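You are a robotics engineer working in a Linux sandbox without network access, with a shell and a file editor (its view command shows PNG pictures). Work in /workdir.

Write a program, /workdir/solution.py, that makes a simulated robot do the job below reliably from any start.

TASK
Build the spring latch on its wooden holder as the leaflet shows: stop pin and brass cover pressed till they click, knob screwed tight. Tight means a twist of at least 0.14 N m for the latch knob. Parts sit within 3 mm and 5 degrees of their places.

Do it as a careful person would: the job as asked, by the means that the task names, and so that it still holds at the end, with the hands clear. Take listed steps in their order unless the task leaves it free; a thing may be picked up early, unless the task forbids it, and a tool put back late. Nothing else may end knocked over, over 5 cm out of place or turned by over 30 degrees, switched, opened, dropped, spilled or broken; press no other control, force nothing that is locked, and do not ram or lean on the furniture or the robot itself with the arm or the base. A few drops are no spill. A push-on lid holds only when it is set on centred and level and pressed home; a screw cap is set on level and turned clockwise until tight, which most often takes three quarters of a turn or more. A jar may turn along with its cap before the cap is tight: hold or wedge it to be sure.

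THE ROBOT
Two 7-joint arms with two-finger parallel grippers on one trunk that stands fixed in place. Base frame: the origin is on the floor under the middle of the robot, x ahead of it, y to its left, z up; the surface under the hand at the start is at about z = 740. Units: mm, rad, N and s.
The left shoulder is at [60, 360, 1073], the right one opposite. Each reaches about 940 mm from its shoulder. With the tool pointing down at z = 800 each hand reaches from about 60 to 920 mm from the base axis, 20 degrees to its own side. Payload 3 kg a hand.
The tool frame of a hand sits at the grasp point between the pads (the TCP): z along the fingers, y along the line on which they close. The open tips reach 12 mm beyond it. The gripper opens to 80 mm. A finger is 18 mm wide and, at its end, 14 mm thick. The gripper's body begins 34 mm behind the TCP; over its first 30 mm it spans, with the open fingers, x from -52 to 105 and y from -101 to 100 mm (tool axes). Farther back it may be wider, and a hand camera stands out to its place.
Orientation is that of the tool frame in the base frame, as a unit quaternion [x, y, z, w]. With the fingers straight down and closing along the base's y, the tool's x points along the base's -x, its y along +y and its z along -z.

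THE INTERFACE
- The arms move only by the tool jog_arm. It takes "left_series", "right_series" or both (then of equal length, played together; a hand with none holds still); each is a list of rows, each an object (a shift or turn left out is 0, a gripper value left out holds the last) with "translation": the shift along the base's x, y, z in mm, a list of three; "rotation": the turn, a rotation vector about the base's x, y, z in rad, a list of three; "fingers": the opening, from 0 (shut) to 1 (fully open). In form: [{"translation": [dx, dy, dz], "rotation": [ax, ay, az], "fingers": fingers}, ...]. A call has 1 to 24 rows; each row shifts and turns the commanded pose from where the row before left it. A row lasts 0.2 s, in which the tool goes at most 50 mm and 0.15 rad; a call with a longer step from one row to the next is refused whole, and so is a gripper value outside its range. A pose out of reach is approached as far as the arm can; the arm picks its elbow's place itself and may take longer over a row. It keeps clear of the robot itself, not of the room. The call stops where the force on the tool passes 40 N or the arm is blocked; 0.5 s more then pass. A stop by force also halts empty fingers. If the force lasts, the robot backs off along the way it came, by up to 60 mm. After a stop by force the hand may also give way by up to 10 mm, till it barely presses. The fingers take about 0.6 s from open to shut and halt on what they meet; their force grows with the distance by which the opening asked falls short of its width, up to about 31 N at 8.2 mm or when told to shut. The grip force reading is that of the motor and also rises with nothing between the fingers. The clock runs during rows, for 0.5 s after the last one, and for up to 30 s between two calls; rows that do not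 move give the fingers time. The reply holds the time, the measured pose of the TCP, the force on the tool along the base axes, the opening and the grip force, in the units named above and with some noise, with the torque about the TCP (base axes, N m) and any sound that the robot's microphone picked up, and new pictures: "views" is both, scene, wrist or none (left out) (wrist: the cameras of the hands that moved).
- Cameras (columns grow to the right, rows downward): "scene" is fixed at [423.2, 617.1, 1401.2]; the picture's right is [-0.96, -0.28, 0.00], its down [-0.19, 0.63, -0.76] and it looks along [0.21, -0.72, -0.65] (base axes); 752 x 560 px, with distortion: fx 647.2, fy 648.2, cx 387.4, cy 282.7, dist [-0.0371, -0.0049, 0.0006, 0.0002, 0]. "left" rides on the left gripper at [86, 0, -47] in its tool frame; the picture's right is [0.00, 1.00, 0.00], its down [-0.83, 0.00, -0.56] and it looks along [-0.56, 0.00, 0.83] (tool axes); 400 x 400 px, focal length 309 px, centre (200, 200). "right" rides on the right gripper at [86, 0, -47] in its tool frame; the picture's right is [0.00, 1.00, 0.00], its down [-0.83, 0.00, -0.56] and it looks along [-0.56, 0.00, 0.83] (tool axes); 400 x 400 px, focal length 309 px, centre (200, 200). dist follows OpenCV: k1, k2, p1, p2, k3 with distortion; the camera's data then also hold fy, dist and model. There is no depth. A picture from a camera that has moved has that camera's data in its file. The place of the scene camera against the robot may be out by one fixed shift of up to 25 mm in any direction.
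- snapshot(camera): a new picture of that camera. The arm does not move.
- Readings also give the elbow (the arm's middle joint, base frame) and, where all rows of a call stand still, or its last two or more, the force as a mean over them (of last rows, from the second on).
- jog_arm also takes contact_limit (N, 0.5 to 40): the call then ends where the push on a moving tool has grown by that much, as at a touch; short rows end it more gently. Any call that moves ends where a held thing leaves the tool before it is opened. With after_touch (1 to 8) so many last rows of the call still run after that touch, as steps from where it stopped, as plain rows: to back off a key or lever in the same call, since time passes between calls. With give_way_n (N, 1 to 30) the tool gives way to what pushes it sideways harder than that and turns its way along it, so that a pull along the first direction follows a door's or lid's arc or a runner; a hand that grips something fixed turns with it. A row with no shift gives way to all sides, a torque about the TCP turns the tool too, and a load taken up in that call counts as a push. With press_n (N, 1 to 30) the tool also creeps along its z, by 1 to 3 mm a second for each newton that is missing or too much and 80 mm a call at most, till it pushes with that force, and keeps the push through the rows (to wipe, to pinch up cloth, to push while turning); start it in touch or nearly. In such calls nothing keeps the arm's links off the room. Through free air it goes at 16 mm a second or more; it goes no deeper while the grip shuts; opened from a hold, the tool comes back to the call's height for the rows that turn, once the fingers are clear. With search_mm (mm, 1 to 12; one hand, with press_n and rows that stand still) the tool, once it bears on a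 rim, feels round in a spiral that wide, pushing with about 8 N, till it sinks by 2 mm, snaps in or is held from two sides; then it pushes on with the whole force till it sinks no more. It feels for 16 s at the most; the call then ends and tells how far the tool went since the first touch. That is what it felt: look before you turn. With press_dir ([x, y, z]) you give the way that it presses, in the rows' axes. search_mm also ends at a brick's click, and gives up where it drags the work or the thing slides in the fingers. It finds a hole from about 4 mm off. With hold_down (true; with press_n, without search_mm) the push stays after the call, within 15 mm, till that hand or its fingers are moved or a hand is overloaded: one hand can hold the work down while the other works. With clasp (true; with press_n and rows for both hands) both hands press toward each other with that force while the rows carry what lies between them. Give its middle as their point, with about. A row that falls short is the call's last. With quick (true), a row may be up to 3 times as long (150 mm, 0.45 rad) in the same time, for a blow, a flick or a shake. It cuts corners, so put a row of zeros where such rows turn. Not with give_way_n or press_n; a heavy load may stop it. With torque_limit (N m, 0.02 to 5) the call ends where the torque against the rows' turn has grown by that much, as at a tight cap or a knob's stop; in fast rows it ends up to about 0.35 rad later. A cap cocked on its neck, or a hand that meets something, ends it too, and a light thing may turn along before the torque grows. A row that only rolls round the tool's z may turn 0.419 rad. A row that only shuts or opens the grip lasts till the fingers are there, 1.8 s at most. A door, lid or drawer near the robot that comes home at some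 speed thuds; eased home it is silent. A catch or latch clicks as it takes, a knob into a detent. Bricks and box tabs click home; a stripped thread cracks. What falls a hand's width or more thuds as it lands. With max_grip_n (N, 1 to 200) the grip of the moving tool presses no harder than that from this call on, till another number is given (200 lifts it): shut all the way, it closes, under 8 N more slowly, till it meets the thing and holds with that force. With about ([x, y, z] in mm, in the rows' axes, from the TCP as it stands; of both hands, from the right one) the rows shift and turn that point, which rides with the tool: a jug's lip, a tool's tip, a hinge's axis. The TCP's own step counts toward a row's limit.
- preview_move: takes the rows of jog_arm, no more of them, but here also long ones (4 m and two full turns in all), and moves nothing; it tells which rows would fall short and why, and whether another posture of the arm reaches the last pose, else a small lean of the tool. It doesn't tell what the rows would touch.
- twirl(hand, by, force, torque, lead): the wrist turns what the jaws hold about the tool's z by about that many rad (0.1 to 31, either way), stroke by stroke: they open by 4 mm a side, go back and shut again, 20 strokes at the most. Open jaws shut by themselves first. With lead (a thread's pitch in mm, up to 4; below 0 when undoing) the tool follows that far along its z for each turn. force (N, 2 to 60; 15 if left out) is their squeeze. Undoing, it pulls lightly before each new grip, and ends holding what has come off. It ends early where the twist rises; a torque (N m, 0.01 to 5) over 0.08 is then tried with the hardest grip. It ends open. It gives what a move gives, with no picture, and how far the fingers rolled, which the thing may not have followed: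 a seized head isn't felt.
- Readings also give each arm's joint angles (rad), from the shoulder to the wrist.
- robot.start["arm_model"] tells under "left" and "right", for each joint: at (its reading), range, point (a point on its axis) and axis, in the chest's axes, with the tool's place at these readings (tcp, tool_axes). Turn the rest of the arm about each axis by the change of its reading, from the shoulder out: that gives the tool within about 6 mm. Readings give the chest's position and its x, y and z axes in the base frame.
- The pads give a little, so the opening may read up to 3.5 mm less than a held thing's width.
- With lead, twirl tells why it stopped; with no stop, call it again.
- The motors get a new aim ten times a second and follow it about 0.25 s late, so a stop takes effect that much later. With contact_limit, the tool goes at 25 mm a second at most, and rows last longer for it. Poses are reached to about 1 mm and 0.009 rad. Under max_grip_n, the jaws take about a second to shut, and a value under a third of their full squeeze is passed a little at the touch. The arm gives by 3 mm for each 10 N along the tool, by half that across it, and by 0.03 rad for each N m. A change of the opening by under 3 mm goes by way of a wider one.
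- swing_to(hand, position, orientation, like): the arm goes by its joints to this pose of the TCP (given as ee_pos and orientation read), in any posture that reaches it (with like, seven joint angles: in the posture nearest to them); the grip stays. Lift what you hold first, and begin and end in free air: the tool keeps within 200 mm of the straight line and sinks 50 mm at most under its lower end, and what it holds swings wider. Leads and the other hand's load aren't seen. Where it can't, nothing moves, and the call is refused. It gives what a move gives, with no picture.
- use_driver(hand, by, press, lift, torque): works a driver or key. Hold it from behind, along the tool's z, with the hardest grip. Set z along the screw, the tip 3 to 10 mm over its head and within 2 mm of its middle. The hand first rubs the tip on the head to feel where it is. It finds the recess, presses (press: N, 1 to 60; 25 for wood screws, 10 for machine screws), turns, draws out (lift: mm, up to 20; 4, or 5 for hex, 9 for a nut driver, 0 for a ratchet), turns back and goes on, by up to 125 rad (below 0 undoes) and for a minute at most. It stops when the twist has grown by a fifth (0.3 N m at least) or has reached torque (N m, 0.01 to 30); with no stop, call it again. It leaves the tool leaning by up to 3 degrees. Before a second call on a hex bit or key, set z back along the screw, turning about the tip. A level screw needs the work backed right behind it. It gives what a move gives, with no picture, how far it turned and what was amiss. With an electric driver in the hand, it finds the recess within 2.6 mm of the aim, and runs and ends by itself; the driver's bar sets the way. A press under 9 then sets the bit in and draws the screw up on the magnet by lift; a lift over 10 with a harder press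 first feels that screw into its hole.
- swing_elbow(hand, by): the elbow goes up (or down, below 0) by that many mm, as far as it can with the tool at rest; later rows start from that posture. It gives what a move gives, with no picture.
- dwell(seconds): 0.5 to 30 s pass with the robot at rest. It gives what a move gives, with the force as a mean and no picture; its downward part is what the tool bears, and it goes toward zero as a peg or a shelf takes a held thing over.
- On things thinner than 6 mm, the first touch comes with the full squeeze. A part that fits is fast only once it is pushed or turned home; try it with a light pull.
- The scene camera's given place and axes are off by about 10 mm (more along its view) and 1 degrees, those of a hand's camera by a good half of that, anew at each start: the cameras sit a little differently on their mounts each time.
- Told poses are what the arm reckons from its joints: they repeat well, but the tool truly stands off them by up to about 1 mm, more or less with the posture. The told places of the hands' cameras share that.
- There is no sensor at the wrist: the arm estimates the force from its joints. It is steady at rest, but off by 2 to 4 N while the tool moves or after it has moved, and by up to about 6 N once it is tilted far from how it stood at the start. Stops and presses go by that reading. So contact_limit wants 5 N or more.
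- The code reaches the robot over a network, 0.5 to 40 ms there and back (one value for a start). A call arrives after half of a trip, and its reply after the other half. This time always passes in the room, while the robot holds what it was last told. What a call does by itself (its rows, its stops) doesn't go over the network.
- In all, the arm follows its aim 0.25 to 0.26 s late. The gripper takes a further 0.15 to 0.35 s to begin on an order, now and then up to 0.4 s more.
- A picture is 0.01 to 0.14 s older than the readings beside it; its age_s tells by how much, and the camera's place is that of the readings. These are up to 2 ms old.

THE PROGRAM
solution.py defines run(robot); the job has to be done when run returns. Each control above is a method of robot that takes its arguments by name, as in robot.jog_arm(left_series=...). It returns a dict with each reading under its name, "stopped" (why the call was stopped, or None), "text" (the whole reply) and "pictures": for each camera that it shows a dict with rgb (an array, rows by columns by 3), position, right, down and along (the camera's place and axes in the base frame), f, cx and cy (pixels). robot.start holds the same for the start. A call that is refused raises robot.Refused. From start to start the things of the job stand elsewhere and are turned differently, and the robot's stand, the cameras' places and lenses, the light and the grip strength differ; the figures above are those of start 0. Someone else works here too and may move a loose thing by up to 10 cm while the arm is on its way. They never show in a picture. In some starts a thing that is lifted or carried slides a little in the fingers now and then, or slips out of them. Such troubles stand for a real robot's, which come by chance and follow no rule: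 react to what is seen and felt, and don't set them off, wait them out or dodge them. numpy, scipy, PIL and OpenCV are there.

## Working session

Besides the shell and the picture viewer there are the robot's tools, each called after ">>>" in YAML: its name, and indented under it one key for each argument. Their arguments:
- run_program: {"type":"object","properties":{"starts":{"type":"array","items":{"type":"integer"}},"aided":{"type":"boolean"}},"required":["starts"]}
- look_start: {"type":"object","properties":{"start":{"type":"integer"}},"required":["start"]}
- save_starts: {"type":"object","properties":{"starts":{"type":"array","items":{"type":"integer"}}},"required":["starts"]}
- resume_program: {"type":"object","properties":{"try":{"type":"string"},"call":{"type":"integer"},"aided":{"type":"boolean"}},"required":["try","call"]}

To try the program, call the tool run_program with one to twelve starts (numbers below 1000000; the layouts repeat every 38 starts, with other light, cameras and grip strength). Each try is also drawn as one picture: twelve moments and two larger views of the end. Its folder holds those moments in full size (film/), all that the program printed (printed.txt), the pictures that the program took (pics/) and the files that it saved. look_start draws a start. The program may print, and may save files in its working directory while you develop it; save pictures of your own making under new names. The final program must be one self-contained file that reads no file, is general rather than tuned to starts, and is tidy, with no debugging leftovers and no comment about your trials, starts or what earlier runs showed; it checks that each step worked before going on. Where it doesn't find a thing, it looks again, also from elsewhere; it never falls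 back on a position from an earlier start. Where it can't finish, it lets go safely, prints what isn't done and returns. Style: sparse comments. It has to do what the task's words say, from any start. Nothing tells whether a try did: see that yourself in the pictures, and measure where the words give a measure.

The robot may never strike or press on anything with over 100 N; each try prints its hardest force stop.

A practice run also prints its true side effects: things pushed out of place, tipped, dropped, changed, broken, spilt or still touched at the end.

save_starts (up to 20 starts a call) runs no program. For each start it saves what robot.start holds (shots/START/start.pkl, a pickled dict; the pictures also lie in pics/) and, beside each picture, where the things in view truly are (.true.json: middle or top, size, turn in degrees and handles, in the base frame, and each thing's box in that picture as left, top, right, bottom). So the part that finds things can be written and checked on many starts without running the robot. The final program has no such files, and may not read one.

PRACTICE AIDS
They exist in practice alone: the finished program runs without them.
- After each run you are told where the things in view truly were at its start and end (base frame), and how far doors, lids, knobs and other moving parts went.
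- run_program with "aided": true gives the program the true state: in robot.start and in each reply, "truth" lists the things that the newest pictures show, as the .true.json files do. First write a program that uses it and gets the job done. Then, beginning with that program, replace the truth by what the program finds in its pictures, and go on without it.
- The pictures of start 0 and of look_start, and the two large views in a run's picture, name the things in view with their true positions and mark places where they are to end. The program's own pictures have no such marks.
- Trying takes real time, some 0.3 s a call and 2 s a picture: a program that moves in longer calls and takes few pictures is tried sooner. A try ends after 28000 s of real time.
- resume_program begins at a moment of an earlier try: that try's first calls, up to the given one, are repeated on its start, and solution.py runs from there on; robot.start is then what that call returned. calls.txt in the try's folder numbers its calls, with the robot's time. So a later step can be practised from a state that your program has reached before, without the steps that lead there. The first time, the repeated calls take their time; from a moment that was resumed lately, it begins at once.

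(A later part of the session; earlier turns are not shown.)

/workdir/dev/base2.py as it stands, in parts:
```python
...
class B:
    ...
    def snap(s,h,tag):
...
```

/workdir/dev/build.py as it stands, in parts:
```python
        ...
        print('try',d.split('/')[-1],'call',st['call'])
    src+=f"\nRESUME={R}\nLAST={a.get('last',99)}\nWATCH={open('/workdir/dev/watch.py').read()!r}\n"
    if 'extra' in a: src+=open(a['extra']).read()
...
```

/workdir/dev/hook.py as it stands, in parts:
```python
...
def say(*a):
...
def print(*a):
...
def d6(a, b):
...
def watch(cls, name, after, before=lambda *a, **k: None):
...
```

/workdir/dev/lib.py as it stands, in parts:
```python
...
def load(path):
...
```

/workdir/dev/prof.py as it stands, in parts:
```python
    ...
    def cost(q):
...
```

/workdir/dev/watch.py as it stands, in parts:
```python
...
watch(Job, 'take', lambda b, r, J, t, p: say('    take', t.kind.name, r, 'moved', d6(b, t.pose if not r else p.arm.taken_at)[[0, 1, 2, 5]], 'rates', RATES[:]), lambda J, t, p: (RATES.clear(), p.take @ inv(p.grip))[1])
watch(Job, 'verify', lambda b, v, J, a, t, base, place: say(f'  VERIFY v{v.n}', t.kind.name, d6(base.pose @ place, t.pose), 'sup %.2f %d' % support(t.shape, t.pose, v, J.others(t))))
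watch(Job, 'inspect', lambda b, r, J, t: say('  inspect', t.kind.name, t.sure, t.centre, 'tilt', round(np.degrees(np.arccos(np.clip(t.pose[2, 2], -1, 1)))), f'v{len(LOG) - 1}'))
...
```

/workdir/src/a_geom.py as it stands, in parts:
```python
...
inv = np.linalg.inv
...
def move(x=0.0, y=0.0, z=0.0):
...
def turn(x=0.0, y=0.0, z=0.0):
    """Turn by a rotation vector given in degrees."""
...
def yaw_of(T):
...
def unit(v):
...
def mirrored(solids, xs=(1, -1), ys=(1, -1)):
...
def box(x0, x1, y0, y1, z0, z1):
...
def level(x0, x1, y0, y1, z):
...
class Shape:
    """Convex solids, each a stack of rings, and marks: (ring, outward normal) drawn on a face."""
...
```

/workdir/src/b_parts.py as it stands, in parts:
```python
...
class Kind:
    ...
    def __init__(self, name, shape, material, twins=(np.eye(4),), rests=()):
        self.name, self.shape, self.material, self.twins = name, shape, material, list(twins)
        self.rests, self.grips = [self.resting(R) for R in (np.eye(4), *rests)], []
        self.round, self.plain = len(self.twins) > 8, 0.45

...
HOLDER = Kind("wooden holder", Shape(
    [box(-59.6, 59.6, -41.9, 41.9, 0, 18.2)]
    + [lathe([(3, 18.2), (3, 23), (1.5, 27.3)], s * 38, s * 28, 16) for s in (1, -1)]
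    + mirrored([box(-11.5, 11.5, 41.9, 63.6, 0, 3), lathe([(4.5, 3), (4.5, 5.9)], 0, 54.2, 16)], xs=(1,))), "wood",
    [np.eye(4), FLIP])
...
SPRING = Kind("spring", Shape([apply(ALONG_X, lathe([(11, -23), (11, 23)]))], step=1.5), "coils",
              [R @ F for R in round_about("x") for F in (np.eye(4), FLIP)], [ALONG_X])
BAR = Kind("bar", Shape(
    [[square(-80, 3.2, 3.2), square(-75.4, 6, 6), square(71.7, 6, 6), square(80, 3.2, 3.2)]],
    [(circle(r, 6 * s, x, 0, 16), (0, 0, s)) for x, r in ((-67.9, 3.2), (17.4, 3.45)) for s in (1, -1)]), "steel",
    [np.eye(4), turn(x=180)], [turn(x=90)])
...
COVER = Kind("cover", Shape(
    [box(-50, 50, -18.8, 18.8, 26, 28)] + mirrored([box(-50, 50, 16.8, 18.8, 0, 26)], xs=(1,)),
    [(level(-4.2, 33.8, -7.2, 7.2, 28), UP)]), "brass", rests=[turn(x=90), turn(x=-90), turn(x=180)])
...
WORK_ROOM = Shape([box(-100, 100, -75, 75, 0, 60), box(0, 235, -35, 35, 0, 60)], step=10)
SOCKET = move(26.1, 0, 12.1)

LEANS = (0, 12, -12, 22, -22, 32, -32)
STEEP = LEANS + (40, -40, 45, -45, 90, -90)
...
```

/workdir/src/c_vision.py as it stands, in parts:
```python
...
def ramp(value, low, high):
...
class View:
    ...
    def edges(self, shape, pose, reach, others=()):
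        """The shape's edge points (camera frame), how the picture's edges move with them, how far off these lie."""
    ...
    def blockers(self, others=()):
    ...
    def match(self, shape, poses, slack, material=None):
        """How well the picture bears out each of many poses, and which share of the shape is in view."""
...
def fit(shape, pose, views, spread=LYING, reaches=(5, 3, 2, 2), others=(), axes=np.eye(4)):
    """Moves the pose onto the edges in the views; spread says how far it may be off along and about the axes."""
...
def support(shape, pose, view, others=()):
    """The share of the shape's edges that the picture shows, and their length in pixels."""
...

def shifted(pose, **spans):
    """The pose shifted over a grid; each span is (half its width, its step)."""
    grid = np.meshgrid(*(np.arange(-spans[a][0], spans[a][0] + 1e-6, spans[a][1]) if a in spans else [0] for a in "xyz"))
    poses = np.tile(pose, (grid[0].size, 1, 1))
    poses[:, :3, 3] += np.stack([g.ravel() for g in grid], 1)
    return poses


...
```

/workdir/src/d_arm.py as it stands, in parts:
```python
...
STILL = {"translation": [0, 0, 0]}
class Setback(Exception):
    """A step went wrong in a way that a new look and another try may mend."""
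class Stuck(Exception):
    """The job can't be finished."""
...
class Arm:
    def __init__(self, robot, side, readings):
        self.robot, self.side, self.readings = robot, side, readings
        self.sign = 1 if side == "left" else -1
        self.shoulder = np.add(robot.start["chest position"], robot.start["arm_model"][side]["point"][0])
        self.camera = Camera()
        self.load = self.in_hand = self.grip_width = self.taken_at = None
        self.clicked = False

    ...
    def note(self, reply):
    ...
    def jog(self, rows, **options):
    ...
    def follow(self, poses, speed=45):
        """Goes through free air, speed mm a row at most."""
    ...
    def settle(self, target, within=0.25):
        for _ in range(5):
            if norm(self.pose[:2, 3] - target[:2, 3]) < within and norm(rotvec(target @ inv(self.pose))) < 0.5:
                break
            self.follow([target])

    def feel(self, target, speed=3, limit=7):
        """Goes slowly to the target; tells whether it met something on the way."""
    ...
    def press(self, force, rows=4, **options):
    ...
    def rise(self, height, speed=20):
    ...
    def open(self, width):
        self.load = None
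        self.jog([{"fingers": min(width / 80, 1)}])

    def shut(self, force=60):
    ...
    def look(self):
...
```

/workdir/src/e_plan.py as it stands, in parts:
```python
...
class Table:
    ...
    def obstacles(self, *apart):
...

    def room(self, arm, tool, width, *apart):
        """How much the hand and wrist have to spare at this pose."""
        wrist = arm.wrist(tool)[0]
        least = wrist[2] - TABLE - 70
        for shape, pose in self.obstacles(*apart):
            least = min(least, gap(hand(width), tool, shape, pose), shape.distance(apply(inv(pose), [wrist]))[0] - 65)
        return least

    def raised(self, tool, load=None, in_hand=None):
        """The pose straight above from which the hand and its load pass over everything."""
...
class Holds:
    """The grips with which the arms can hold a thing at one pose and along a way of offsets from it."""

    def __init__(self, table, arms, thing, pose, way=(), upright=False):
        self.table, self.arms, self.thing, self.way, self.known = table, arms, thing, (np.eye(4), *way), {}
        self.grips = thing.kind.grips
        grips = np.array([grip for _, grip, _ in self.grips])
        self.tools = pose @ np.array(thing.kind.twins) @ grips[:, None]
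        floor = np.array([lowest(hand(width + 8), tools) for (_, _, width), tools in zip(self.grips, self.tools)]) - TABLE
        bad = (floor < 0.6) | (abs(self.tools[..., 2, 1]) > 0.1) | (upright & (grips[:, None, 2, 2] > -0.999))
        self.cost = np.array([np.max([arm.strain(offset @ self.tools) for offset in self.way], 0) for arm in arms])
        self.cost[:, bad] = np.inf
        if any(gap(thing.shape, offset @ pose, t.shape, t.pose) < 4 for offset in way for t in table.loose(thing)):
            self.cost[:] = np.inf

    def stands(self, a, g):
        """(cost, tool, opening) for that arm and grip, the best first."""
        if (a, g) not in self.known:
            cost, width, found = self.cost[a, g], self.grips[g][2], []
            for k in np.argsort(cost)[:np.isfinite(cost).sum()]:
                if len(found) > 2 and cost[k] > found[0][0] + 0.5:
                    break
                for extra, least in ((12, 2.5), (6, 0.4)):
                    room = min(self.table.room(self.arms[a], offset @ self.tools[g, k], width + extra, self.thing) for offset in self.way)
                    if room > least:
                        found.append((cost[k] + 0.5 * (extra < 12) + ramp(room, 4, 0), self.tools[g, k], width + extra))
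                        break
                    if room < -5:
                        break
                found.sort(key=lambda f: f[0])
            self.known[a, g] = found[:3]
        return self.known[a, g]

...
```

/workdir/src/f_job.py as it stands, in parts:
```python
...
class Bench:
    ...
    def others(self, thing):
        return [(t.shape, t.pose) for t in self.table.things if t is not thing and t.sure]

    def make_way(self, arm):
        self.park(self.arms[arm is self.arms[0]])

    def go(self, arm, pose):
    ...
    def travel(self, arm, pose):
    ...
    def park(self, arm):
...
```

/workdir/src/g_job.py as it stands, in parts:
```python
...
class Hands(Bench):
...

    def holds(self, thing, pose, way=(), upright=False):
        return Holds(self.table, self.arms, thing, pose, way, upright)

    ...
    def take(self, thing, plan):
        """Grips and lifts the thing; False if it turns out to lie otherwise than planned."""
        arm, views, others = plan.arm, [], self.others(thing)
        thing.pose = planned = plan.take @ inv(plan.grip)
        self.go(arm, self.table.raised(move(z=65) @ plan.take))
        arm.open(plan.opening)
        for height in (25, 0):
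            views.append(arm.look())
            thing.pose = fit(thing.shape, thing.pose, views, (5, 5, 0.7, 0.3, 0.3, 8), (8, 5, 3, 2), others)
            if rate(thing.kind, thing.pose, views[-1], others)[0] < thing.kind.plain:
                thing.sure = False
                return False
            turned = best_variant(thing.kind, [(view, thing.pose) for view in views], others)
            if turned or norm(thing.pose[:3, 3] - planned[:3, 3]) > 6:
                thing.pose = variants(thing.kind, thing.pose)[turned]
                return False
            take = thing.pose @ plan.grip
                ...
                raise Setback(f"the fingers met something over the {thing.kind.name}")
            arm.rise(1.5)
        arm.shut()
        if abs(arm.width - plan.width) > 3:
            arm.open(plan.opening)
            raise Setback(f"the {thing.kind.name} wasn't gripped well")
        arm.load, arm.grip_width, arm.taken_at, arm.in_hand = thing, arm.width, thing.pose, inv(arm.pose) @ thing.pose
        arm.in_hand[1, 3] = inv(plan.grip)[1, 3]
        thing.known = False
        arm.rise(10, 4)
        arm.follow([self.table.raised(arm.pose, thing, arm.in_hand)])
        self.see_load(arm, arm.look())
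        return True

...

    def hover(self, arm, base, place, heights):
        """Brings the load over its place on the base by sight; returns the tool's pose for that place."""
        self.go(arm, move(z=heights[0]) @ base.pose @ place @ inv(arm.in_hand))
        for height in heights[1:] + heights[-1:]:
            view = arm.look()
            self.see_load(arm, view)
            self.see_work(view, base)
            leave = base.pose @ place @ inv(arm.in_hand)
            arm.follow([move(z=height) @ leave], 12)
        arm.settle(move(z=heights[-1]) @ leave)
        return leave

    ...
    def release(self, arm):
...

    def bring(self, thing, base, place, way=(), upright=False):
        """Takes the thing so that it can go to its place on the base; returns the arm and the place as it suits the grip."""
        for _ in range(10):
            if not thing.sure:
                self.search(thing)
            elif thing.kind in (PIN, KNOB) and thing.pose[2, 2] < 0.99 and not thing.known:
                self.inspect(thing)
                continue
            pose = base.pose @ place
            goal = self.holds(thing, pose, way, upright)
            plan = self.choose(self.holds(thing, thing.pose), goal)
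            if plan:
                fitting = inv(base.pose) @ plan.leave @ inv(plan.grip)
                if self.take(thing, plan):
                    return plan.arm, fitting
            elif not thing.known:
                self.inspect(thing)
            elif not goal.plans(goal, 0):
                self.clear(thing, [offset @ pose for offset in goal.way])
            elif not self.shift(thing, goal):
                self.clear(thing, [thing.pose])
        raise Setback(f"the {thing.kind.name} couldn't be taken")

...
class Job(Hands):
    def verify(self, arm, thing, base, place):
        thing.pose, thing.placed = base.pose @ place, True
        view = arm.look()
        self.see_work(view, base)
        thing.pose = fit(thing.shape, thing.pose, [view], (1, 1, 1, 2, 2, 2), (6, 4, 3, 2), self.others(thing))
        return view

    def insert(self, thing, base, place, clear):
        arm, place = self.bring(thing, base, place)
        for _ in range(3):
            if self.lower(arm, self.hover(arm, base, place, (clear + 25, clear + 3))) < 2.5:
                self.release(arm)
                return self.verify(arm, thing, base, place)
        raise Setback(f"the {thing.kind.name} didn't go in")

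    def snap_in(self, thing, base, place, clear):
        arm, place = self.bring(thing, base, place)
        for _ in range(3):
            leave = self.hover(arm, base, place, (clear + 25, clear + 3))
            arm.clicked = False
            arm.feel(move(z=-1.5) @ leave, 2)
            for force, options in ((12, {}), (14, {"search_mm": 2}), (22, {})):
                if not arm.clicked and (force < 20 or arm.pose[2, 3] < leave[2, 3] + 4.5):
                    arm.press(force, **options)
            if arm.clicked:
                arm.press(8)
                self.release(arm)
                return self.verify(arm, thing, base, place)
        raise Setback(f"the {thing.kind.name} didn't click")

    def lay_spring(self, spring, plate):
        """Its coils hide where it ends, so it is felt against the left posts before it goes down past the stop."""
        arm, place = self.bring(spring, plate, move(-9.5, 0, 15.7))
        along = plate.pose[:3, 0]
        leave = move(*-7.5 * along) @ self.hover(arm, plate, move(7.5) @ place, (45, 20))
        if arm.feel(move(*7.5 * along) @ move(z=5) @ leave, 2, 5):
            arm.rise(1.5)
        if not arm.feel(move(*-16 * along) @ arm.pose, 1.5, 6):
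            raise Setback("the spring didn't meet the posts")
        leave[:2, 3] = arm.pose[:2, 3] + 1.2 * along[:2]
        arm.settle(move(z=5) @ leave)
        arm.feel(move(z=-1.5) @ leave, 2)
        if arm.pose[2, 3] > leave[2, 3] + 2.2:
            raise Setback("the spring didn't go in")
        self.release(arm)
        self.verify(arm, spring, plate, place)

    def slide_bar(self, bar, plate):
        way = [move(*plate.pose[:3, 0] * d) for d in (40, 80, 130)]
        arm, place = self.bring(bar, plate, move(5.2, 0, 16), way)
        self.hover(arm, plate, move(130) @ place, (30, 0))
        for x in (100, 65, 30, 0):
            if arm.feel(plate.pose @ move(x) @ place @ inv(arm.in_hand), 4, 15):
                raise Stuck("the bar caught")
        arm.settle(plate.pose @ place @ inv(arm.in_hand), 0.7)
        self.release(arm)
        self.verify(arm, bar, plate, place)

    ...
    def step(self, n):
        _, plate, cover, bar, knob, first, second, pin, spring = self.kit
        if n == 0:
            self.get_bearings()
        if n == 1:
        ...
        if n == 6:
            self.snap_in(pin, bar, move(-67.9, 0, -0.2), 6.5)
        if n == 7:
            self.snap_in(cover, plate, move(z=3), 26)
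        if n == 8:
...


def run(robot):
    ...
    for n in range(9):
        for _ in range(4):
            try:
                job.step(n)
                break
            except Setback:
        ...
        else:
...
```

```bash
cd /workdir && python - <<'E'
import re,numpy as np
txt=open('dev/lay.txt').read().split('\n'); L={}
for l in txt:
    m=re.match(r'(\d+) scene',l)
    if m: s=int(m[1]); L[s]={}
    m=re.match(r'\s+([a-z ]+) \[([^\]]*)\] \[[^\]]*\] (\S+) (\S+)',l)
    if m: L[s].setdefault(m[1],[]).append(([int(float(x)) for x in m[2].split(',')][:2],int(float(m[3])),m[4]))
for s in L:
    f=lambda n:' '.join(f"{p[0]},{p[1]}/{y}"+(f"t{t}" if t!='0' else '') for p,y,t in L[s].get(n,[]))
    p=L[s]['stop pin'][0][0] if 'stop pin' in L[s] else [0,0]
    print(s,'pin',f('stop pin'),'dL',int(np.hypot(p[0]-60,p[1]-360)),'| knob',f('latch knob'),'| bar',f('latch bar'),'| pl',f('latch plate'),'| cov',f('brass cover'),'| sp',f('coil spring'),'| bd',f('knob board'))
E
```

```text
0 pin 590,84/-145 dL 597 | knob 518,-52/59 | bar 605,-57/77 | pl 791,122/50 | cov 718,-231/-152 | sp 835,-35/177 | bd 570,-215/-90
1 pin 540,-187/12 dL 727 | knob 823,-90/-79 | bar 635,207/-96 | pl 784,175/-27 | cov 735,-96/-151 | sp 655,92/180 | bd 620,-165/-90
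2 pin 460,-22/-117 dL 553 | knob 751,112/-63 | bar 614,-54/163 | pl 662,231/-63 | cov 755,-56/93 | sp 502,244/-20 | bd 520,-165/-90
3 pin 507,142/46 dL 497 | knob 715,-82/-170 | bar 472,172/-90 | pl 706,158/-106 | cov 489,15/-4 | sp 766,277/160 | bd 520,-215/-90
4 pin 589,42/-42 dL 617 | knob 533,23/-116 | bar 810,225/-3 | pl 791,327/-76 | cov 724,-92/-120 | sp 857,-1/-91 | bd 620,-115/-90
5 pin 665,-385/-151 dL 959 | knob 582,-318/118 | bar 670,-246/-119 | pl 722,49/-94 | cov 541,-76/-98 | sp 451,77/3 | bd 520,-315/-90
6 pin 411,77/-93 dL 450 | knob 616,-261/130 | bar 663,129/167 | pl 664,232/161 | cov 695,-178/-164 | sp 553,175/84 | bd 
7 pin 612,-239/132 dL 814 | knob 526,-71/-63 | bar 623,264/-80 | pl 734,159/17 | cov 702,-140/-32 | sp 567,70/102 | bd 
8 pin 575,-88/-170 dL 682 | knob 470,-48/-95 | bar 576,47/-136 | pl 736,143/103 | cov 695,-163/64 | sp 599,234/116 | bd 520,-215/-90
9 pin 844,-199/-143 dL 962 | knob 706,26/-120 | bar 598,-84/70 | pl 838,3/-72 | cov 631,-215/-13 | sp 694,-39/91 | bd 620,-315/-90
10 pin 895,-213/-148 dL 1012 | knob 669,-233/-74 | bar 551,-80/78 | pl 763,77/110 | cov 776,-243/76 | sp 647,-25/26 | bd 620,-315/-90
11 pin 820,-189/-162 dL 937 | knob 606,280/89 | bar 495,316/106 | pl 729,268/56 | cov 700,-46/2 | sp 591,78/-93 | bd 570,-115/-90
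12 pin 673,-7/-10 dL 714 | knob 709,-239/122 | bar 620,-28/-76 | pl 834,193/30 | cov 824,-252/-65 | sp 570,158/-180 | bd 620,-265/-90
13 pin 604,-345/131 dL 890 | knob 629,-133/134 | bar 609,-22/29 | pl 668,172/174 | cov 804,-211/-172 | sp 756,54/173 | bd 620,-265/-90
14 pin 536,-140/-159 dL 690 | knob 711,-153/5 | bar 638,113/-133 | pl 845,167/-69 | cov 616,-2/-167 | sp 747,116/-3 | bd 620,-165/-90
15 pin 386,-171/46 dL 623 | knob 515,-19/176 | bar 585,-132/147 | pl 580,87/4 | cov 724,-228/-20 | sp 596,243/83 | bd 470,-215/-90
16 pin 657,105/-173 dL 649 | knob 636,174/-90 | bar 513,-20/-91 | pl 676,284/-12 | cov 653,-82/104 | sp 497,151/-79 | bd 570,-165/-90
17 pin 535,-74/165 dL 643 | knob 498,-152/-120 | bar 407,-137/88 | pl 512,127/-62 | cov 630,-285/-146 | sp 477,19/9 | bd 520,-315/-90
18 pin 542,-73/66t90 dL 647 | knob 542,-170/105 | bar 499,-63/121 | pl 688,130/151 | cov 753,-202/18 | sp 653,26/25 | bd 520,-265/-90
19 pin 411,21/-172 dL 487 | knob 695,-145/-97 | bar 525,-354/2 | pl 666,56/-22 | cov 588,-171/-89 | sp 569,231/-21 | bd 520,-265/-90
20 pin 726,-155/83 dL 841 | knob 506,-133/-96 | bar 508,-12/76 | pl 707,64/-163 | cov 694,-255/-62 | sp 483,160/16 | bd 520,-315/-90
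21 pin 843,-154/53t90 dL 936 | knob 588,-178/126 | bar 708,-265/112 | pl 830,-40/118 | cov 800,-314/91 | sp 809,-221/4 | bd 620,-315/-90
22 pin 582,91/-135 dL 587 | knob 612,222/-168 | bar 559,-68/-141 | pl 752,135/-177 | cov  | sp 664,245/-107 | bd 570,-215/-90
23 pin 514,-220/-140 dL 736 | knob 720,-147/170 | bar 782,339/-176 | pl 786,163/111 | cov 589,68/37 | sp 589,253/153 | bd 570,-165/-90
24 pin 415,-71/-53 dL 558 | knob 542,-135/150 | bar 572,-16/48 | pl 731,99/-152 | cov 740,-197/40 | sp 589,125/81 | bd 520,-265/-90
25 pin 676,-380/67 dL 962 | knob 546,-127/153t66 | bar 544,23/125 | pl 755,140/-44 | cov 816,-312/11 | sp 649,-268/-46 | bd 570,-315/-90
26 pin 677,-229/9 dL 853 | knob 733,-328/52 | bar 505,-149/-98 | pl 727,26/68 | cov 802,-298/92 | sp 621,-166/85 | bd 570,-315/-90
27 pin 551,-348/157 dL 861 | knob 838,-166/149 | bar 700,-194/107 | pl 718,166/-43 | cov 866,-256/-142 | sp 633,44/-106 | bd 620,-265/-90
28 pin 451,-311/66 dL 776 | knob 827,-243/41 | bar 540,-55/121 | pl 680,69/176 | cov 662,-203/-111 | sp 596,-215/99 | bd 520,-265/-90
29 pin 546,-184/28 dL 729 | knob 751,98/3 | bar 822,-151/83 | pl 576,98/-50 | cov 892,-153/-91 | sp 873,206/6 | bd 620,-165/-90
30 pin 610,140/106 dL 592 | knob 809,56/10 | bar 499,-117/83 | pl 724,327/-137 | cov 806,-27/-23 | sp 579,-5/68 | bd 570,-115/-90
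31 pin 768,96/18t26 dL 755 | knob 657,31/-69 | bar 530,53/141 | pl 754,226/171 | cov 778,-34/-40 | sp 581,269/-90 | bd 570,-115/-90
32 pin 726,-227/120 dL 887 | knob 606,119/-32 | bar 545,-58/116 | pl 709,103/-107 | cov 676,-137/151 | sp 534,171/44 | bd 570,-215/-90
33 pin 647,-60/112 dL 721 | knob 733,-39/162 | bar 497,-74/-107 | pl 762,163/38 | cov 773,-147/69 | sp 624,244/113 | bd 570,-165/-90
34 pin 712,-100/-139 dL 797 | knob 788,-47/-167 | bar 757,242/99 | pl 607,65/-120 | cov 842,134/132 | sp 656,221/35 | bd 620,-165/-90
35 pin 508,-227/82 dL 738 | knob 682,124/-82 | bar 646,-57/-6 | pl 698,279/92 | cov 830,-141/3 | sp 796,184/-123 | bd 570,-165/-90
36 pin 505,-142/6 dL 670 | knob 564,-113/32 | bar 592,33/142 | pl 600,190/-22 | cov 718,-196/43 | sp 479,3/52 | bd 570,-265/-90
37 pin 673,-316/-73 dL 912 | knob 695,-162/-109 | bar 725,27/176 | pl 750,119/107 | cov 835,-162/83 | sp 877,-24/-66 | bd 620,-265/-90
```

```bash
cd /workdir && python dev/show.py 026 "[56,57,58,59,60,61]" 3 1.25
```

```text
(no output)
```

View /workdir/dev/v.png

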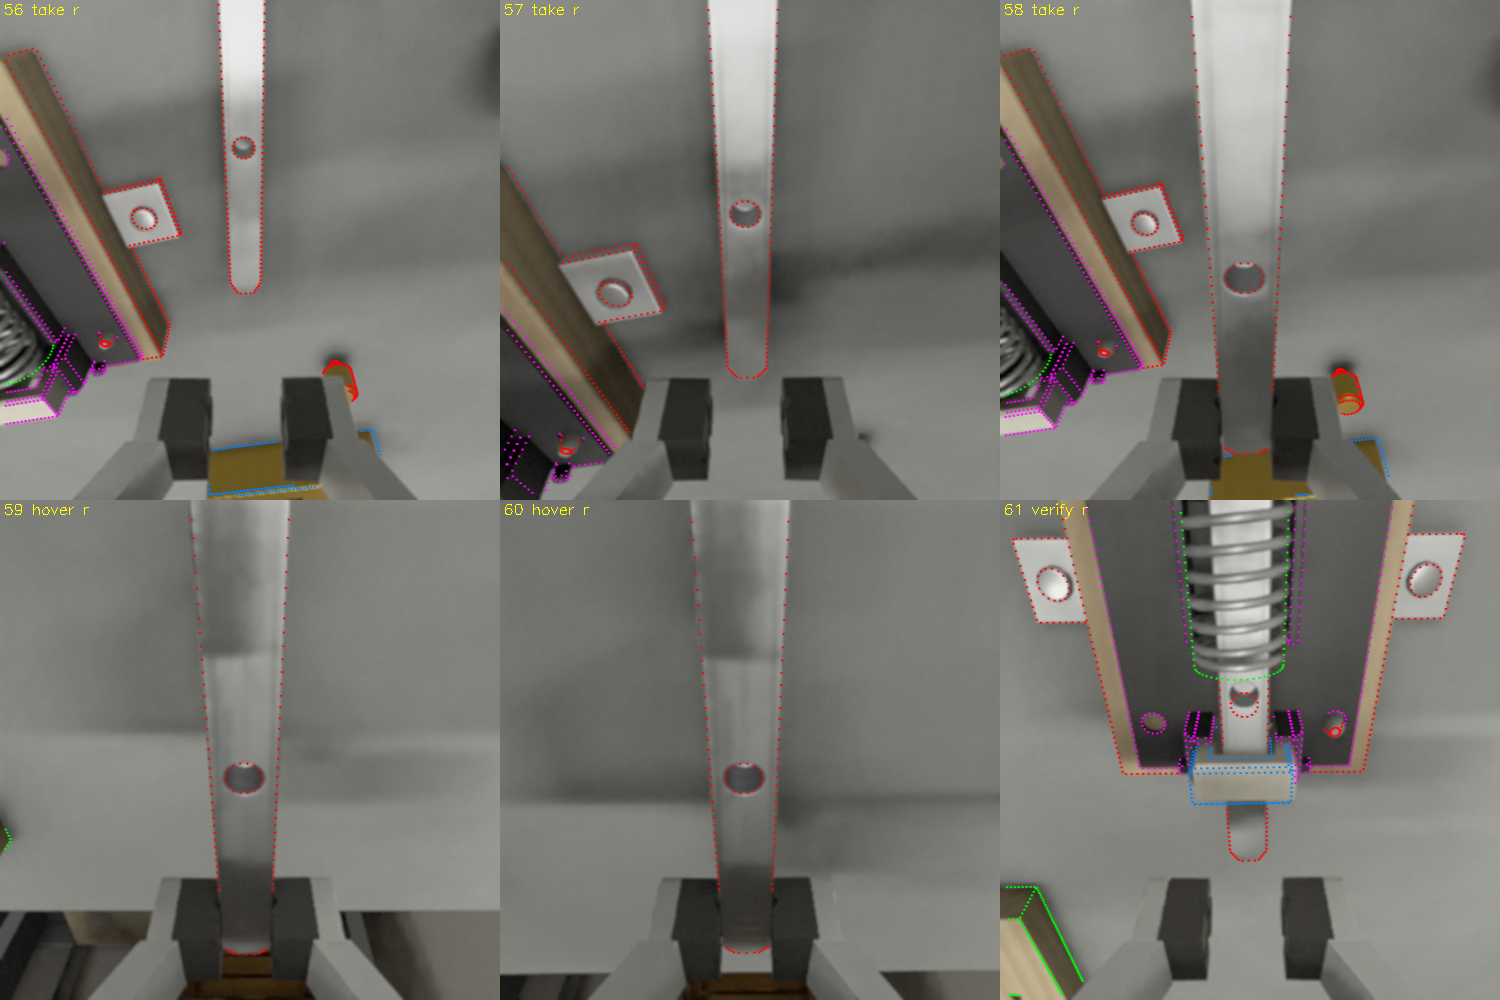

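```bash
cd /workdir && python - <<'E'
import re
def sub(f,a,b,n=1):
    s=open(f).read(); assert s.count(a)>=1,(f,a); open(f,'w').write(s.replace(a,b) if n==0 else s.replace(a,b,n))
B,C,D,E,F,G=['src/'+x for x in 'b_parts.py c_vision.py d_arm.py e_plan.py f_job.py g_job.py'.split()]
sub(B,"self.round, self.plain = len(self.twins) > 8, 0.45","self.round, self.plain, self.screen = len(self.twins) > 8, 0.45, shape")
sub(B,"SOCKET = move(26.1, 0, 12.1)\n","""LEFT_SIDE = Shape([[level(-400, 15, -300, 300, 60), level(-400, 75, -300, 300, 400)]], step=30)
RIGHT_SIDE = Shape([box(0, 400, -300, 300, 60, 400)], step=30)
SOCKET = move(26.1, 0, 12.1)
SPRING.plain = 0.33
COVER.screen = Shape([box(-50, -4.2, -18.8, 18.8, 26, 28), box(33.8, 50, -18.8, 18.8, 26, 28)]
                     + mirrored([box(-50, 50, 7.2, 18.8, 26, 28), COVER.shape.solids[1]], xs=(1,)))
""")
sub(C,"def shifted(pose, **spans):",'''def slid(shape, pose, view, others, span):
    """The pose shifted along its own x to where the edges across that axis agree best with the view."""
    def merit(x):
        _, pull, offset, strength, length, _ = view.edges(shape, pose @ move(x), 2, view.blockers(others))
        across = abs(unit(pull) @ (inv(view.pose) @ pose)[:3, 0])
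        return (length * across * (strength * ramp(abs(offset), 2, 0.5) - 0.4)).sum() - 0.3 * abs(x)

    return pose @ move(max(np.arange(-span, span + 0.1, 0.5), key=merit))


def shifted(pose, **spans):''')
sub(D,"self.load = self.in_hand = self.grip_width = self.taken_at = None\n        self.clicked = False",
      "self.load = self.in_hand = self.as_seen = self.grip_width = self.taken_at = None\n        self.clicked = self.anchored = False")
sub(D,"        self.load = None\n        self.jog([{","        self.load, self.anchored = None, False\n        self.jog([{")
sub(E,"def room(self, arm, tool, width, *apart):","def room(self, arm, tool, width, thing=None, keep_out=()):")
sub(E,"for shape, pose in self.obstacles(*apart):\n            least","for shape, pose in self.obstacles(thing) + list(keep_out):\n            least")
sub(E,"way=(), upright=False):\n        self.table, self.arms, self.thing, self.way, self.known = table, arms, thing, (np.eye(4), *way), {}\n        self.grips = thing.kind.grips",
      "way=(), upright=False, only=None, keep_out=()):\n        self.table, self.arms, self.thing, self.way, self.known = table, arms, thing, (np.eye(4), *way), {}\n        self.grips, self.keep_out = thing.kind.grips, keep_out")
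sub(E,"        self.cost[:, bad] = np.inf\n","        self.cost[:, bad] = np.inf\n        self.cost[[only not in (None, arm) for arm in arms]] = np.inf\n")
sub(E,"width + extra, self.thing) for offset in self.way)","width + extra, self.thing, self.keep_out)\n                               for offset in self.way)")
sub(F,"return [(t.shape, t.pose) for t in self.table.things if t is not thing and t.sure]","return [(t.kind.screen, t.pose) for t in self.table.things if t is not thing and t.sure]")
sub(F,"        self.park(self.arms[arm is self.arms[0]])","        other = self.arms[arm is self.arms[0]]\n        if not other.anchored:\n            self.park(other)")
sub(G,"""def holds(self, thing, pose, way=(), upright=False):
        return Holds(self.table, self.arms, thing, pose, way, upright)""","""def holds(self, thing, pose, **limits):
        return Holds(self.table, self.arms, thing, pose, **limits)""")
sub(G,"views, (5, 5, 0.7, 0.3, 0.3, 8)","views, (5, 5, 0.1, 0.1, 0.1, 8)")
s=open(G).read()
a=s.index("        thing.known = False\n        arm.rise(10, 4)"); b=s.index("    def hover(")
s=s[:a]+'''        arm.as_seen = self.fit_load(arm, arm.look(), arm.in_hand)
        thing.known = False
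        arm.rise(10, 4)
        arm.follow([self.table.raised(arm.pose, thing, arm.in_hand)])
        return True

    @staticmethod
    def fit_load(arm, view, in_hand):
        return inv(view.tool) @ fit(arm.load.shape, view.tool @ in_hand, [view], (1, 0.5, 1, 0.5, 3, 1), (6, 4, 3, 2), axes=view.tool)

    def see_load(self, arm, view):
        """Follows the load's sliding in the fingers, by how its picture has changed since it was gripped."""
        thing = arm.load
        slides = np.vstack([shifted(turn(y=a), x=(6, 1.5), z=(7.5, 1.5)) for a in range(-16, 17, 4)]) @ arm.as_seen
        score, _ = view.match(thing.shape, view.tool @ slides, 3, thing.kind.material)
        options = [arm.as_seen] + [self.fit_load(arm, view, start) for start in (arm.as_seen, slides[score.argmax()])]
        best = options[np.argmax([support(thing.shape, view.tool @ option, view)[0] - handicap
                                  for option, handicap in zip(options, (0, 0.04, 0.1))])]
        arm.in_hand, arm.as_seen = best @ inv(arm.as_seen) @ arm.in_hand, best
        thing.pose = view.tool @ arm.in_hand

    def see_work(self, view, base):
        """Refits the holder with all that is on it, then the thing that the next part goes onto."""
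        if base.placed:
            change = fit(HOLDER.shape, self.holder.pose, [view], (1.5, 1.5, 0.5, 0.01, 0.01, 0.5), (6, 4, 3, 2),
                         self.others(self.holder)) @ inv(self.holder.pose)
            for thing in self.table.things:
                if thing.placed:
                    thing.pose = change @ thing.pose
        if base is not self.holder:
            others = self.others(base)
            pose = slid(base.shape, base.pose, view, others, 8) if base.kind is BAR else base.pose
            base.pose = fit(base.shape, pose, [view], (1, 1, 0.02, 0.01, 0.01, 0.5), (4, 3, 2), others)

'''+s[b:]
s=s.replace("def bring(self, thing, base, place, way=(), upright=False):","def bring(self, thing, base, place, **limits):").replace("goal = self.holds(thing, pose, way, upright)","goal = self.holds(thing, pose, **limits)")
a=s.index("    def verify("); b=s.index("    def insert(")
s=s[:a]+'''    def verify(self, arm, thing, base, place):
        thing.pose, thing.placed = base.pose @ place, True
        view = arm.look()
        self.see_work(view, base)
        thing.seen = fit(thing.shape, thing.pose, [view], (1, 1, 1, 2, 2, 2), (6, 4, 3, 2), self.others(thing))
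        return view

'''+s[b:]
a=s.index("    def snap_in("); b=s.index("    def lay_spring(")
s=s[:a]+'''    def snap(self, arm, base, place, clear):
        """Presses the load into its place till it clicks."""
        for _ in range(3):
            leave = self.hover(arm, base, place, (clear + 25, clear + 3))
            arm.clicked = False
            arm.feel(move(z=-1.5) @ leave, 2)
            for force, options in ((12, {}), (14, {"search_mm": 2}), (22, {})):
                if not arm.clicked and (force < 20 or arm.pose[2, 3] < leave[2, 3] + 4.5):
                    arm.press(force, **options)
            if arm.clicked:
                arm.press(8)
                return self.release(arm)
        raise Setback(f"the {arm.load.kind.name} didn't click")

    def steady(self, arm, bar, plate):
        """Grips the bar by its free end, from the side away from the other hand, and brings it to its place."""
        holds = self.holds(bar, bar.pose, only=arm, keep_out=[(LEFT_SIDE, self.holder.pose)])
        plans = holds.plans(holds, 0)
        if not plans:
            raise Stuck("the bar's end is out of reach")
        grip, error = inv(bar.pose) @ plans[0].take, BAR_PLACE[0, 3] - (inv(plate.pose) @ bar.pose)[0, 3]
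        self.travel(arm, bar.pose @ move(25, 0, 25) @ grip)
        arm.open(plans[0].opening)
        self.see_work(arm.look(), self.holder)
        arm.settle(move(z=15) @ bar.pose @ grip, 0.4)
        if arm.feel(bar.pose @ grip):
            raise Setback("the fingers met something over the bar")
        arm.shut()
        arm.anchored = True
        if abs(error) > 1:
            before = arm.pose[:3, 3]
            arm.feel(move(*error * bar.pose[:3, 0]) @ arm.pose, 2, 10)
            bar.pose = move(*(arm.pose[:3, 3] - before) * (1, 1, 0)) @ bar.pose

    def set_pin(self, pin, bar, plate):
        """The pin's hole overhangs the guide, so the other hand keeps the bar from being levered out."""
        left, right = self.arms
        _, place = self.bring(pin, bar, move(-67.9, 0, -0.2), only=left, keep_out=[(RIGHT_SIDE, self.holder.pose)])
        self.go(left, move(z=40) @ bar.pose @ place @ inv(left.in_hand))
        self.see_work(left.look(), bar)
        self.steady(right, bar, plate)
        self.snap(left, bar, place, 6.5)
        self.verify(left, pin, bar, place)
        right.open(24)
        right.rise(30, 10)

    def set_cover(self, cover, plate):
        arm, place = self.bring(cover, plate, move(z=3))
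        self.snap(arm, plate, place, 26)
        self.verify(arm, cover, plate, place)

'''+s[b:]
s=s.replace("arm, place = self.bring(bar, plate, move(5.2, 0, 16), way)","arm, place = self.bring(bar, plate, BAR_PLACE, way=way)")
s=s.replace("self.snap_in(pin, bar, move(-67.9, 0, -0.2), 6.5)","self.set_pin(pin, bar, plate)").replace("self.snap_in(cover, plate, move(z=3), 26)","self.set_cover(cover, plate)")
s=s.replace("""        for _ in range(5):
            say(arm.note(self.robot.twirl(hand=arm.side, by=6, force=15, torque=0.2, lead=1))["text"])
            arm.look()
""","""        for _ in range(4):
            say(arm.note(self.robot.twirl(hand=arm.side, by=6, force=15, torque=0.2, lead=1))["text"].split("clock")[0][:400])
            arm.look()
""")
open(G,'w').write(s)
sub(B,"SOCKET = move(26.1, 0, 12.1)\n","SOCKET = move(26.1, 0, 12.1)\nBAR_PLACE = move(5.2, 0, 16)\n")
sub('dev/watch.py',"d6(base.pose @ place, t.pose), 'sup %.2f %d' % support(t.shape, t.pose, v, J.others(t))","d6(base.pose @ place, t.seen), 'sup %.2f %d' % support(t.shape, t.seen, v, J.others(t))")
E
python dev/build.py resume=026:5
```

```text
try 026_start0 call 150
```

>>> resume_program:
  try: "026_start0"
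  call: 150

```text
start 0: the program ran to its end; ended at 586 s after 166 calls; force stops 0; side effects: none; picture: runs/027_start0/film.png
truly, at the start (base frame, mm): latch plate middle [791.0, 122.0, 749.0], turned 50.0 degrees; nylon guide middle [746.0, 233.0, 753.0], turned -151.0 degrees; nylon guide middle [718.0, -124.0, 753.0], turned 13.0 degrees; coil spring middle [835.0, -35.0, 751.0], turned 177.0 degrees; latch bar middle [605.0, -57.0, 746.0], turned 77.0 degrees; brass cover middle [718.0, -231.0, 754.0], turned -152.0 degrees; latch knob middle [518.0, -52.0, 760.0], turned 59.0 degrees; stop pin middle [590.0, 84.0, 750.0], turned -145.0 degrees; knob board middle [570.0, -215.0, 749.0], turned -90.0 degrees; rubber buffer middle [640.0, 349.0, 769.0], turned -90.0 degrees; axle washer middle [690.0, 349.0, 770.0], turned -90.0 degrees; nylon wheel middle [548.0, 350.0, 749.0], turned -90.0 degrees; brass bush middle [740.0, 349.0, 773.0], turned -90.0 degrees; rubber buffer middle [640.0, 401.0, 769.0], turned -90.0 degrees; axle washer middle [690.0, 401.0, 770.0], turned -90.0 degrees; axle bolt middle [790.0, 349.0, 765.0], turned -70.0 degrees
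truly, at the end (base frame, mm): latch plate middle [705.0, -20.0, 769.0], turned -91.0 degrees; nylon guide middle [706.0, 23.0, 776.0], turned 89.0 degrees; nylon guide middle [704.0, -61.0, 776.0], turned 89.0 degrees; coil spring middle [705.0, -9.0, 776.0], turned 90.0 degrees; latch bar middle [705.0, -23.0, 775.0], turned -91.0 degrees; brass cover middle [705.0, -20.0, 777.0], turned -91.0 degrees; latch knob middle [704.0, -40.0, 797.0], turned 109.0 degrees; stop pin middle [707.0, 45.0, 785.0], turned 167.0 degrees; knob board middle [570.0, -215.0, 749.0], turned -90.0 degrees; nylon wheel middle [548.0, 350.0, 749.0], turned -90.0 degrees; leaflet middle [999.0, 43.0, 873.0], turned -88.0 degrees; rubber buffer middle [640.0, 349.0, 769.0], turned -90.0 degrees; rubber buffer middle [640.0, 401.0, 769.0], turned -90.0 degrees; axle washer middle [690.0, 349.0, 770.0], turned -90.0 degrees; axle washer middle [690.0, 401.0, 770.0], turned -90.0 degrees; axle board middle [715.0, 375.0, 756.0], turned -90.0 degrees
```

```bash
cd /workdir && awk '/plan bar .* \(/,0' runs/027_start0/log.txt | cut -c1-330 | grep -v "load moved \[-\?0\.  *-\?0\.  *-\?0\.  *-\?0\.  *-\?0\.  *-\?0\.\]"
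```

```text
  plan bar [604.5 -57.  745.8] tilt 0 (4.9, 'right', 'lean', array([0. , 0.1]), array([-0. , -0.1]), 'yaw', 78, -90, 'open', 17.8, 'at', array([60.,  0.,  9.]), 'to', array([705.6, -84.6, 784.1]))
      #184 jog_a r {'contac': 7} [-21.1 -86.7  15.2] F [ 0.7 -0.  -0.1] w 17.3  
      #185 jog_a r {'max_gr': 60} [-21.6 -87.2  15.1] F [ 0.7 -0.3  0.9] w 11.9  
    take bar True moved [-0.4 -0.4 -0.   0.2] rates [0.97, 0.75]
    v11 load moved [-0.5 -0.1  0.4 -0.  -0.4 -0.1] rate 0.31
    v11 holder moved [-0. -0.  0. -0.] base [ 0. -0.  0.  0.] sup 0.00 0.00
    v12 load moved [ 0. -0.  0. -0. -0.  0.] rate 0.47
    v12 holder moved [-0. -0.  0. -0.] base [ 0. -0.  0.  0.] sup 0.00 0.00
      #197 jog_a r {'contac': 15} [164.5   0.2  46. ] F [ 1.2  0.3 -1.7] w 11.9  
      #198 jog_a r {'contac': 15} [129.5   0.3  44.2] F [ 2.6  0.3 -1.9] w 11.9  
      #199 jog_a r {'contac': 15} [93.5  0.7 45.4] F [ 0.  -0.  -1.9] w 11.9  
      #200 jog_a r {'contac': 15} [64.5  0.4 44.6] F [ 0.8  1.3 -1.6] w 11.9  
    v13 holder moved [ 0.7 -0.4  0.5 -0. ] base [ 0.4 -0.3  0.5  0. ] sup 0.92 0.80
  VERIFY v13 bar [-0.  -0.2 -0.6  0.3  0.   0.2] sup 0.91 281
   cpu 3
== step 6 at call 203 clock 342.0
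  plan stop pin [590.1  83.9 750. ] tilt 0 (1.5, 'left', 'lean', array([ 0., -0.]), array([-0. , -0.1]), 'yaw', -45, -90, 'open', 25.5, 'at', array([ 0.,  0., 13.]), 'to', array([705.1,  42.6, 788.3]))
      #212 jog_a l {'contac': 7} [-104.5 -114.    12.8] F [0.  1.2 0.1] w 25.2  
      #213 jog_a l {'max_gr': 60} [-104.5 -114.1   12.7] F [-0.1  1.3  0.4] w 12.9  
    take stop pin True moved [ 0.2 -0.2  0.  -1.7] rates [0.96, 0.96]
    v17 holder moved [-0.8  0.3  0.   0.1] base [-0.7  0.7  0.   0.2] sup 0.94 0.82
    v18 holder moved [ 0.   0.2 -0.3 -0.1] base [ 0.   0.2 -0.3 -0.1] sup 0.73 0.73
      #228 jog_a r {'contac': 7} [70.1  0.9 42. ] F [ 0.3  0.9 -0.3] w 23.8  
      #229 jog_a r {'max_gr': 60} [70.2  0.9 41.8] F [ 0.6  0.9 -0. ] w 11.9  
    v19 load moved [ 0.  0.  0. -0.  0. -0.] rate 0.78
    v19 holder moved [-0.1 -0.5  0.1 -0. ] base [-0.2 -0.7  0.1  0.1] sup 0.85 0.87
    v20 load moved [ 0. -0.  0. -0.  0. -0.] rate 0.76
    v20 holder moved [ 0.2  0.2  0.3 -0.2] base [-0.   0.1  0.3 -0.1] sup 0.84 0.79
      #239 jog_a l {'contac': 7} [-63.2   0.4  51.9] F [0.1 1.  2. ] w 12.9   the force on the tool changed
      #240 jog_a l {'press_': 12} [-62.7   1.1  50.1] F [-1.6 -1.6  9.5] w 12.9  
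      #241 jog_a l {'press_': 14, 'search': 2} [-63.1   1.2  46.7] F [0.9 0.  2.1] w 12.9 {'the left tool went since the first touch': [0.1, 0.4, -3.6], 'heard': 'snap'}  it sank and bears again, or i
      #242 jog_a l {'press_': 8} [-62.9   1.5  46.4] F [-0.4 -1.6  8. ] w 12.9  
    v21 holder moved [-0.2 -0.   0.2  0.2] base [ 0.3  0.8  0.2 -0.1] sup 0.82 0.81
  VERIFY v21 stop pin [-1.1 -0.   0.1 -0.1 -0.2  0.2] sup 0.91 233
   cpu 1
== step 7 at call 248 clock 397.6
  plan cover [623.9 168.4 754. ] tilt 0 (1.5, 'left', 'lean', array([ 0., -0.]), array([-0. , -0.1]), 'yaw', 0, -90, 'open', 49.5, 'at', array([ 0.,  0., 20.]), 'to', array([705.5, -19. , 782.9]))
    take cover False moved [   0.     0.1   -0.1 -179.9] rates [0.84]
  plan cover [623.9 168.6 753.9] tilt 0 (1.8, 'left', 'lean', array([-0. , -0.1]), array([-0. , -0.1]), 'yaw', -180, -90, 'open', 49.5, 'at', array([ 0.,  0., 20.]), 'to', array([705.5, -19. , 782.9]))
      #262 jog_a l {'contac': 7} [-188.6  -81.4   18.9] F [ 1.2 -0.1 -0.1] w 50.0  
      #263 jog_a l {'max_gr': 60} [-188.8  -81.4   19. ] F [1.7 0.2 0.5] w 37.4  
    take cover True moved [ 1.  -0.2 -0.1  0.1] rates [0.87, 0.89]
    v26 holder moved [-0.  0. -0. -0.] base [ 0.7 -0.1 -0.  -0.2] sup 0.87 0.88
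    v27 holder moved [-0.   0.  -0.2 -0.1] base [ 0.1  0.1 -0.3  0.1] sup 0.86 0.91
      #277 jog_a l {'contac': 7} [-0.5  0.8 43.1] F [0.7 0.2 2.5] w 37.4  
      #278 jog_a l {'press_': 12} [-0.3  0.7 42.3] F [-2.1 -3.7 11.3] w 37.4 {'heard': 'snap'} 
      #279 jog_a l {'press_': 8} [-0.3  0.7 42.3] F [-1.2 -2.1  7.3] w 37.4  
    v28 holder moved [ 0.  -0.   0.2  0.1] base [-0.1 -0.1  0.2 -0. ] sup 0.86 0.91
  VERIFY v28 cover [ 0.2 -0.   0.3 -0.1  0.1 -0.3] sup 0.93 1246
   cpu 1
== step 8 at call 283 clock 443.8
  plan knob [517.7 -51.6 760. ] tilt 0 (1.5, 'right', 'lean', array([-0., -0.]), array([-0. , -0.1]), 'yaw', 59, 45, 'open', 39.6, 'at', array([-0. ,  0. , 33.3]), 'to', array([706.3, -42. , 809.2]))
      #291 jog_a r {'contac': 7} [  31.3 -187.1   33.1] F [ 1.6  1.2 -0. ] w 39.8  
      #292 jog_a r {'max_gr': 60} [  31.3 -187.    33.2] F [1.6 0.7 0.1] w 27.2  
    take knob True moved [ 0.1 -0.4 -0.1  1.1] rates [0.88, 0.78]
    v32 load moved [ 0.  0.  0.  0. -0. -0.] rate 0.92
    v32 holder moved [ 0.6  0.4 -0.2 -0. ] base [-0.3  0.1 -0.2 -0. ] sup 0.87 0.86
    v33 load moved [ 0.  0.  0.  0. -0. -0.] rate 0.72
    v33 holder moved [-0.  -0.1  0.3  0. ] base [-0.1 -0.3  0.3  0.1] sup 0.87 0.85
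      #304 jog_a r {'contac': 7} [20.7  0.7 73.7] F [0.7 0.6 0.1] w 27.2   the force on the tool changed
      #305 jog_a r {'press_': 6} [20.5  1.1 73.5] F [ 1.1 -1.1  5.4] w 27.2  
      #307 twirl r {'by': 6, 'force': 15, 'torque': 0.2, 'lead': 1} [20.4  0.7 72.6] F [ 0.   0.1 -0.2] w 42.5 {'fingers rolled': 6.004, 'strokes': 4} 

      #309 twirl r {'by': 6, 'force': 15, 'torque': 0.2, 'lead': 1} [20.3  0.  72. ] F [ 0.5  0.5 -0.2] w 42.5 {'fingers rolled': 6.004, 'strokes': 4} 

      #311 twirl r {'by': 6, 'force': 15, 'torque': 0.2, 'lead': 1} [19.5 -0.2 70.6] F [0.5 0.8 0.8] w 42.5 {'fingers rolled': 6.004, 'strokes': 3} 

      #313 twirl r {'by': 6, 'force': 15, 'torque': 0.2, 'lead': 1} [19.7 -0.7 69.9] F [-0.4 -0.2 -0.2] w 42.5 {'fingers rolled': 6.004, 'strokes': 3} 

    v39 holder moved [ 0.2 -0.1 -0.4  0. ] base [-1.7  0.2 -0.4 -0.3] sup 0.84 0.63
  VERIFY v39 knob [-2.3 -1.4  0.7 -2.1  0.4  0.1] sup 0.95 247
   cpu 1
== end call 316 clock 586.1 cpu 6
```

View /workdir/runs/027_start0/film.png

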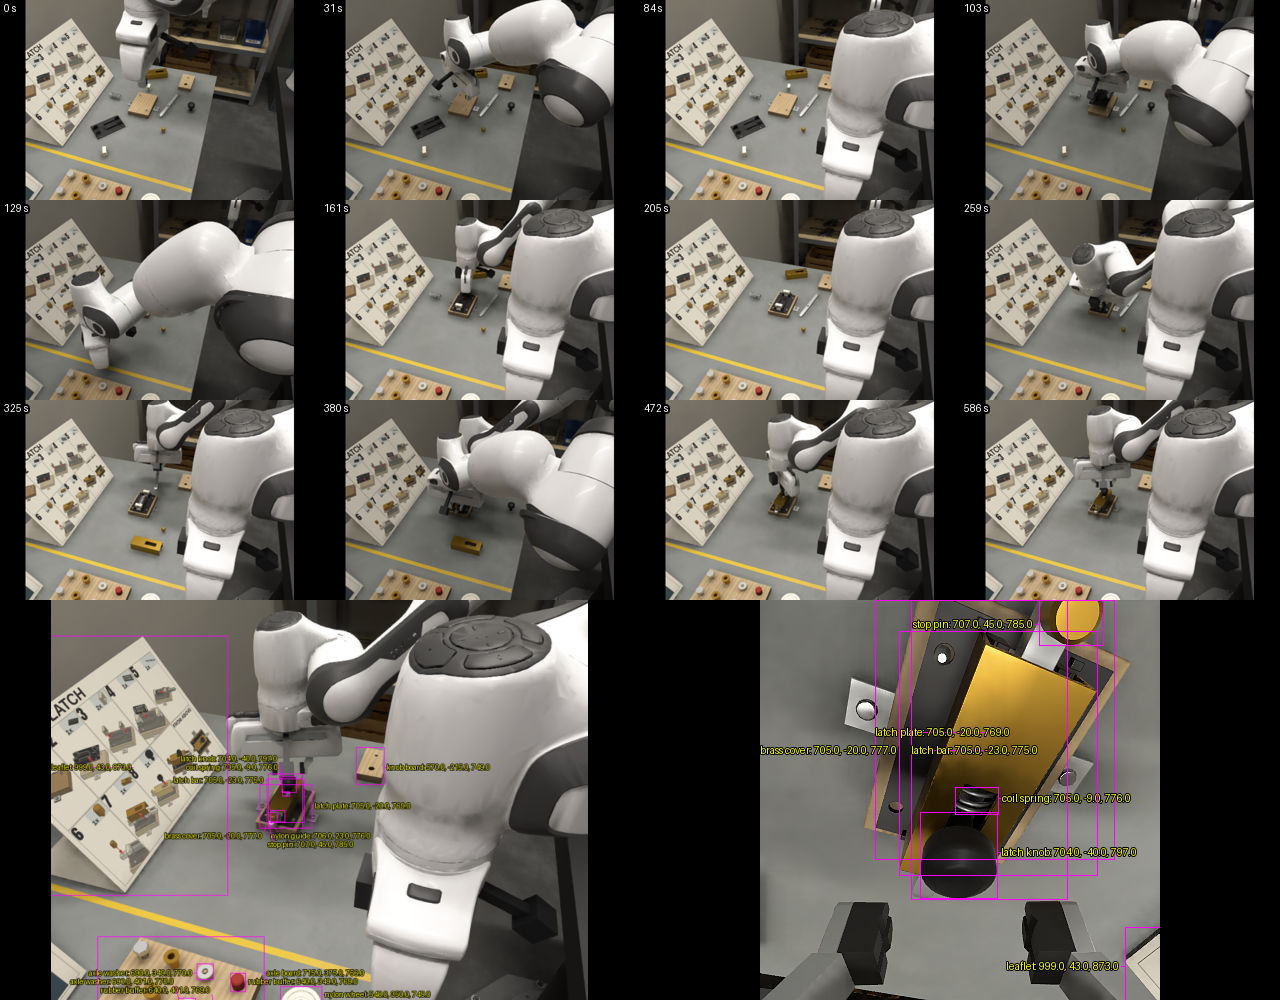

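```bash
cd /workdir && python - <<'E'
G='src/g_job.py'; s=open(G).read()
s=s.replace("""        for _ in range(4):
            say(arm.note(self.robot.twirl(hand=arm.side, by=6, force=15, torque=0.2, lead=1))["text"].split("clock")[0][:400])
            arm.look()
""","""        for by in (24, 20, 3, 3):
            r = arm.note(self.robot.twirl(hand=arm.side, by=by, force=15, torque=0.25, lead=1))
            say([l for l in r["text"].split("\\n") if not l.startswith(("left", "right", "chest"))], r[arm.side + "_wrist_torque"])
            arm.look()
        arm.shut()
        for k in range(2):
            r = arm.jog([{"rotation": [0, 0, -0.03]}] * 10 + [STILL] * 3, torque_limit=0.3)
            say(r["stopped"], r[arm.side + "_wrist_torque"], yaw_of(arm.pose))
        arm.open(40)
""")
open(G,'w').write(s)
E
python dev/build.py resume=027:8
```

```text
try 027_start0 call 283
```

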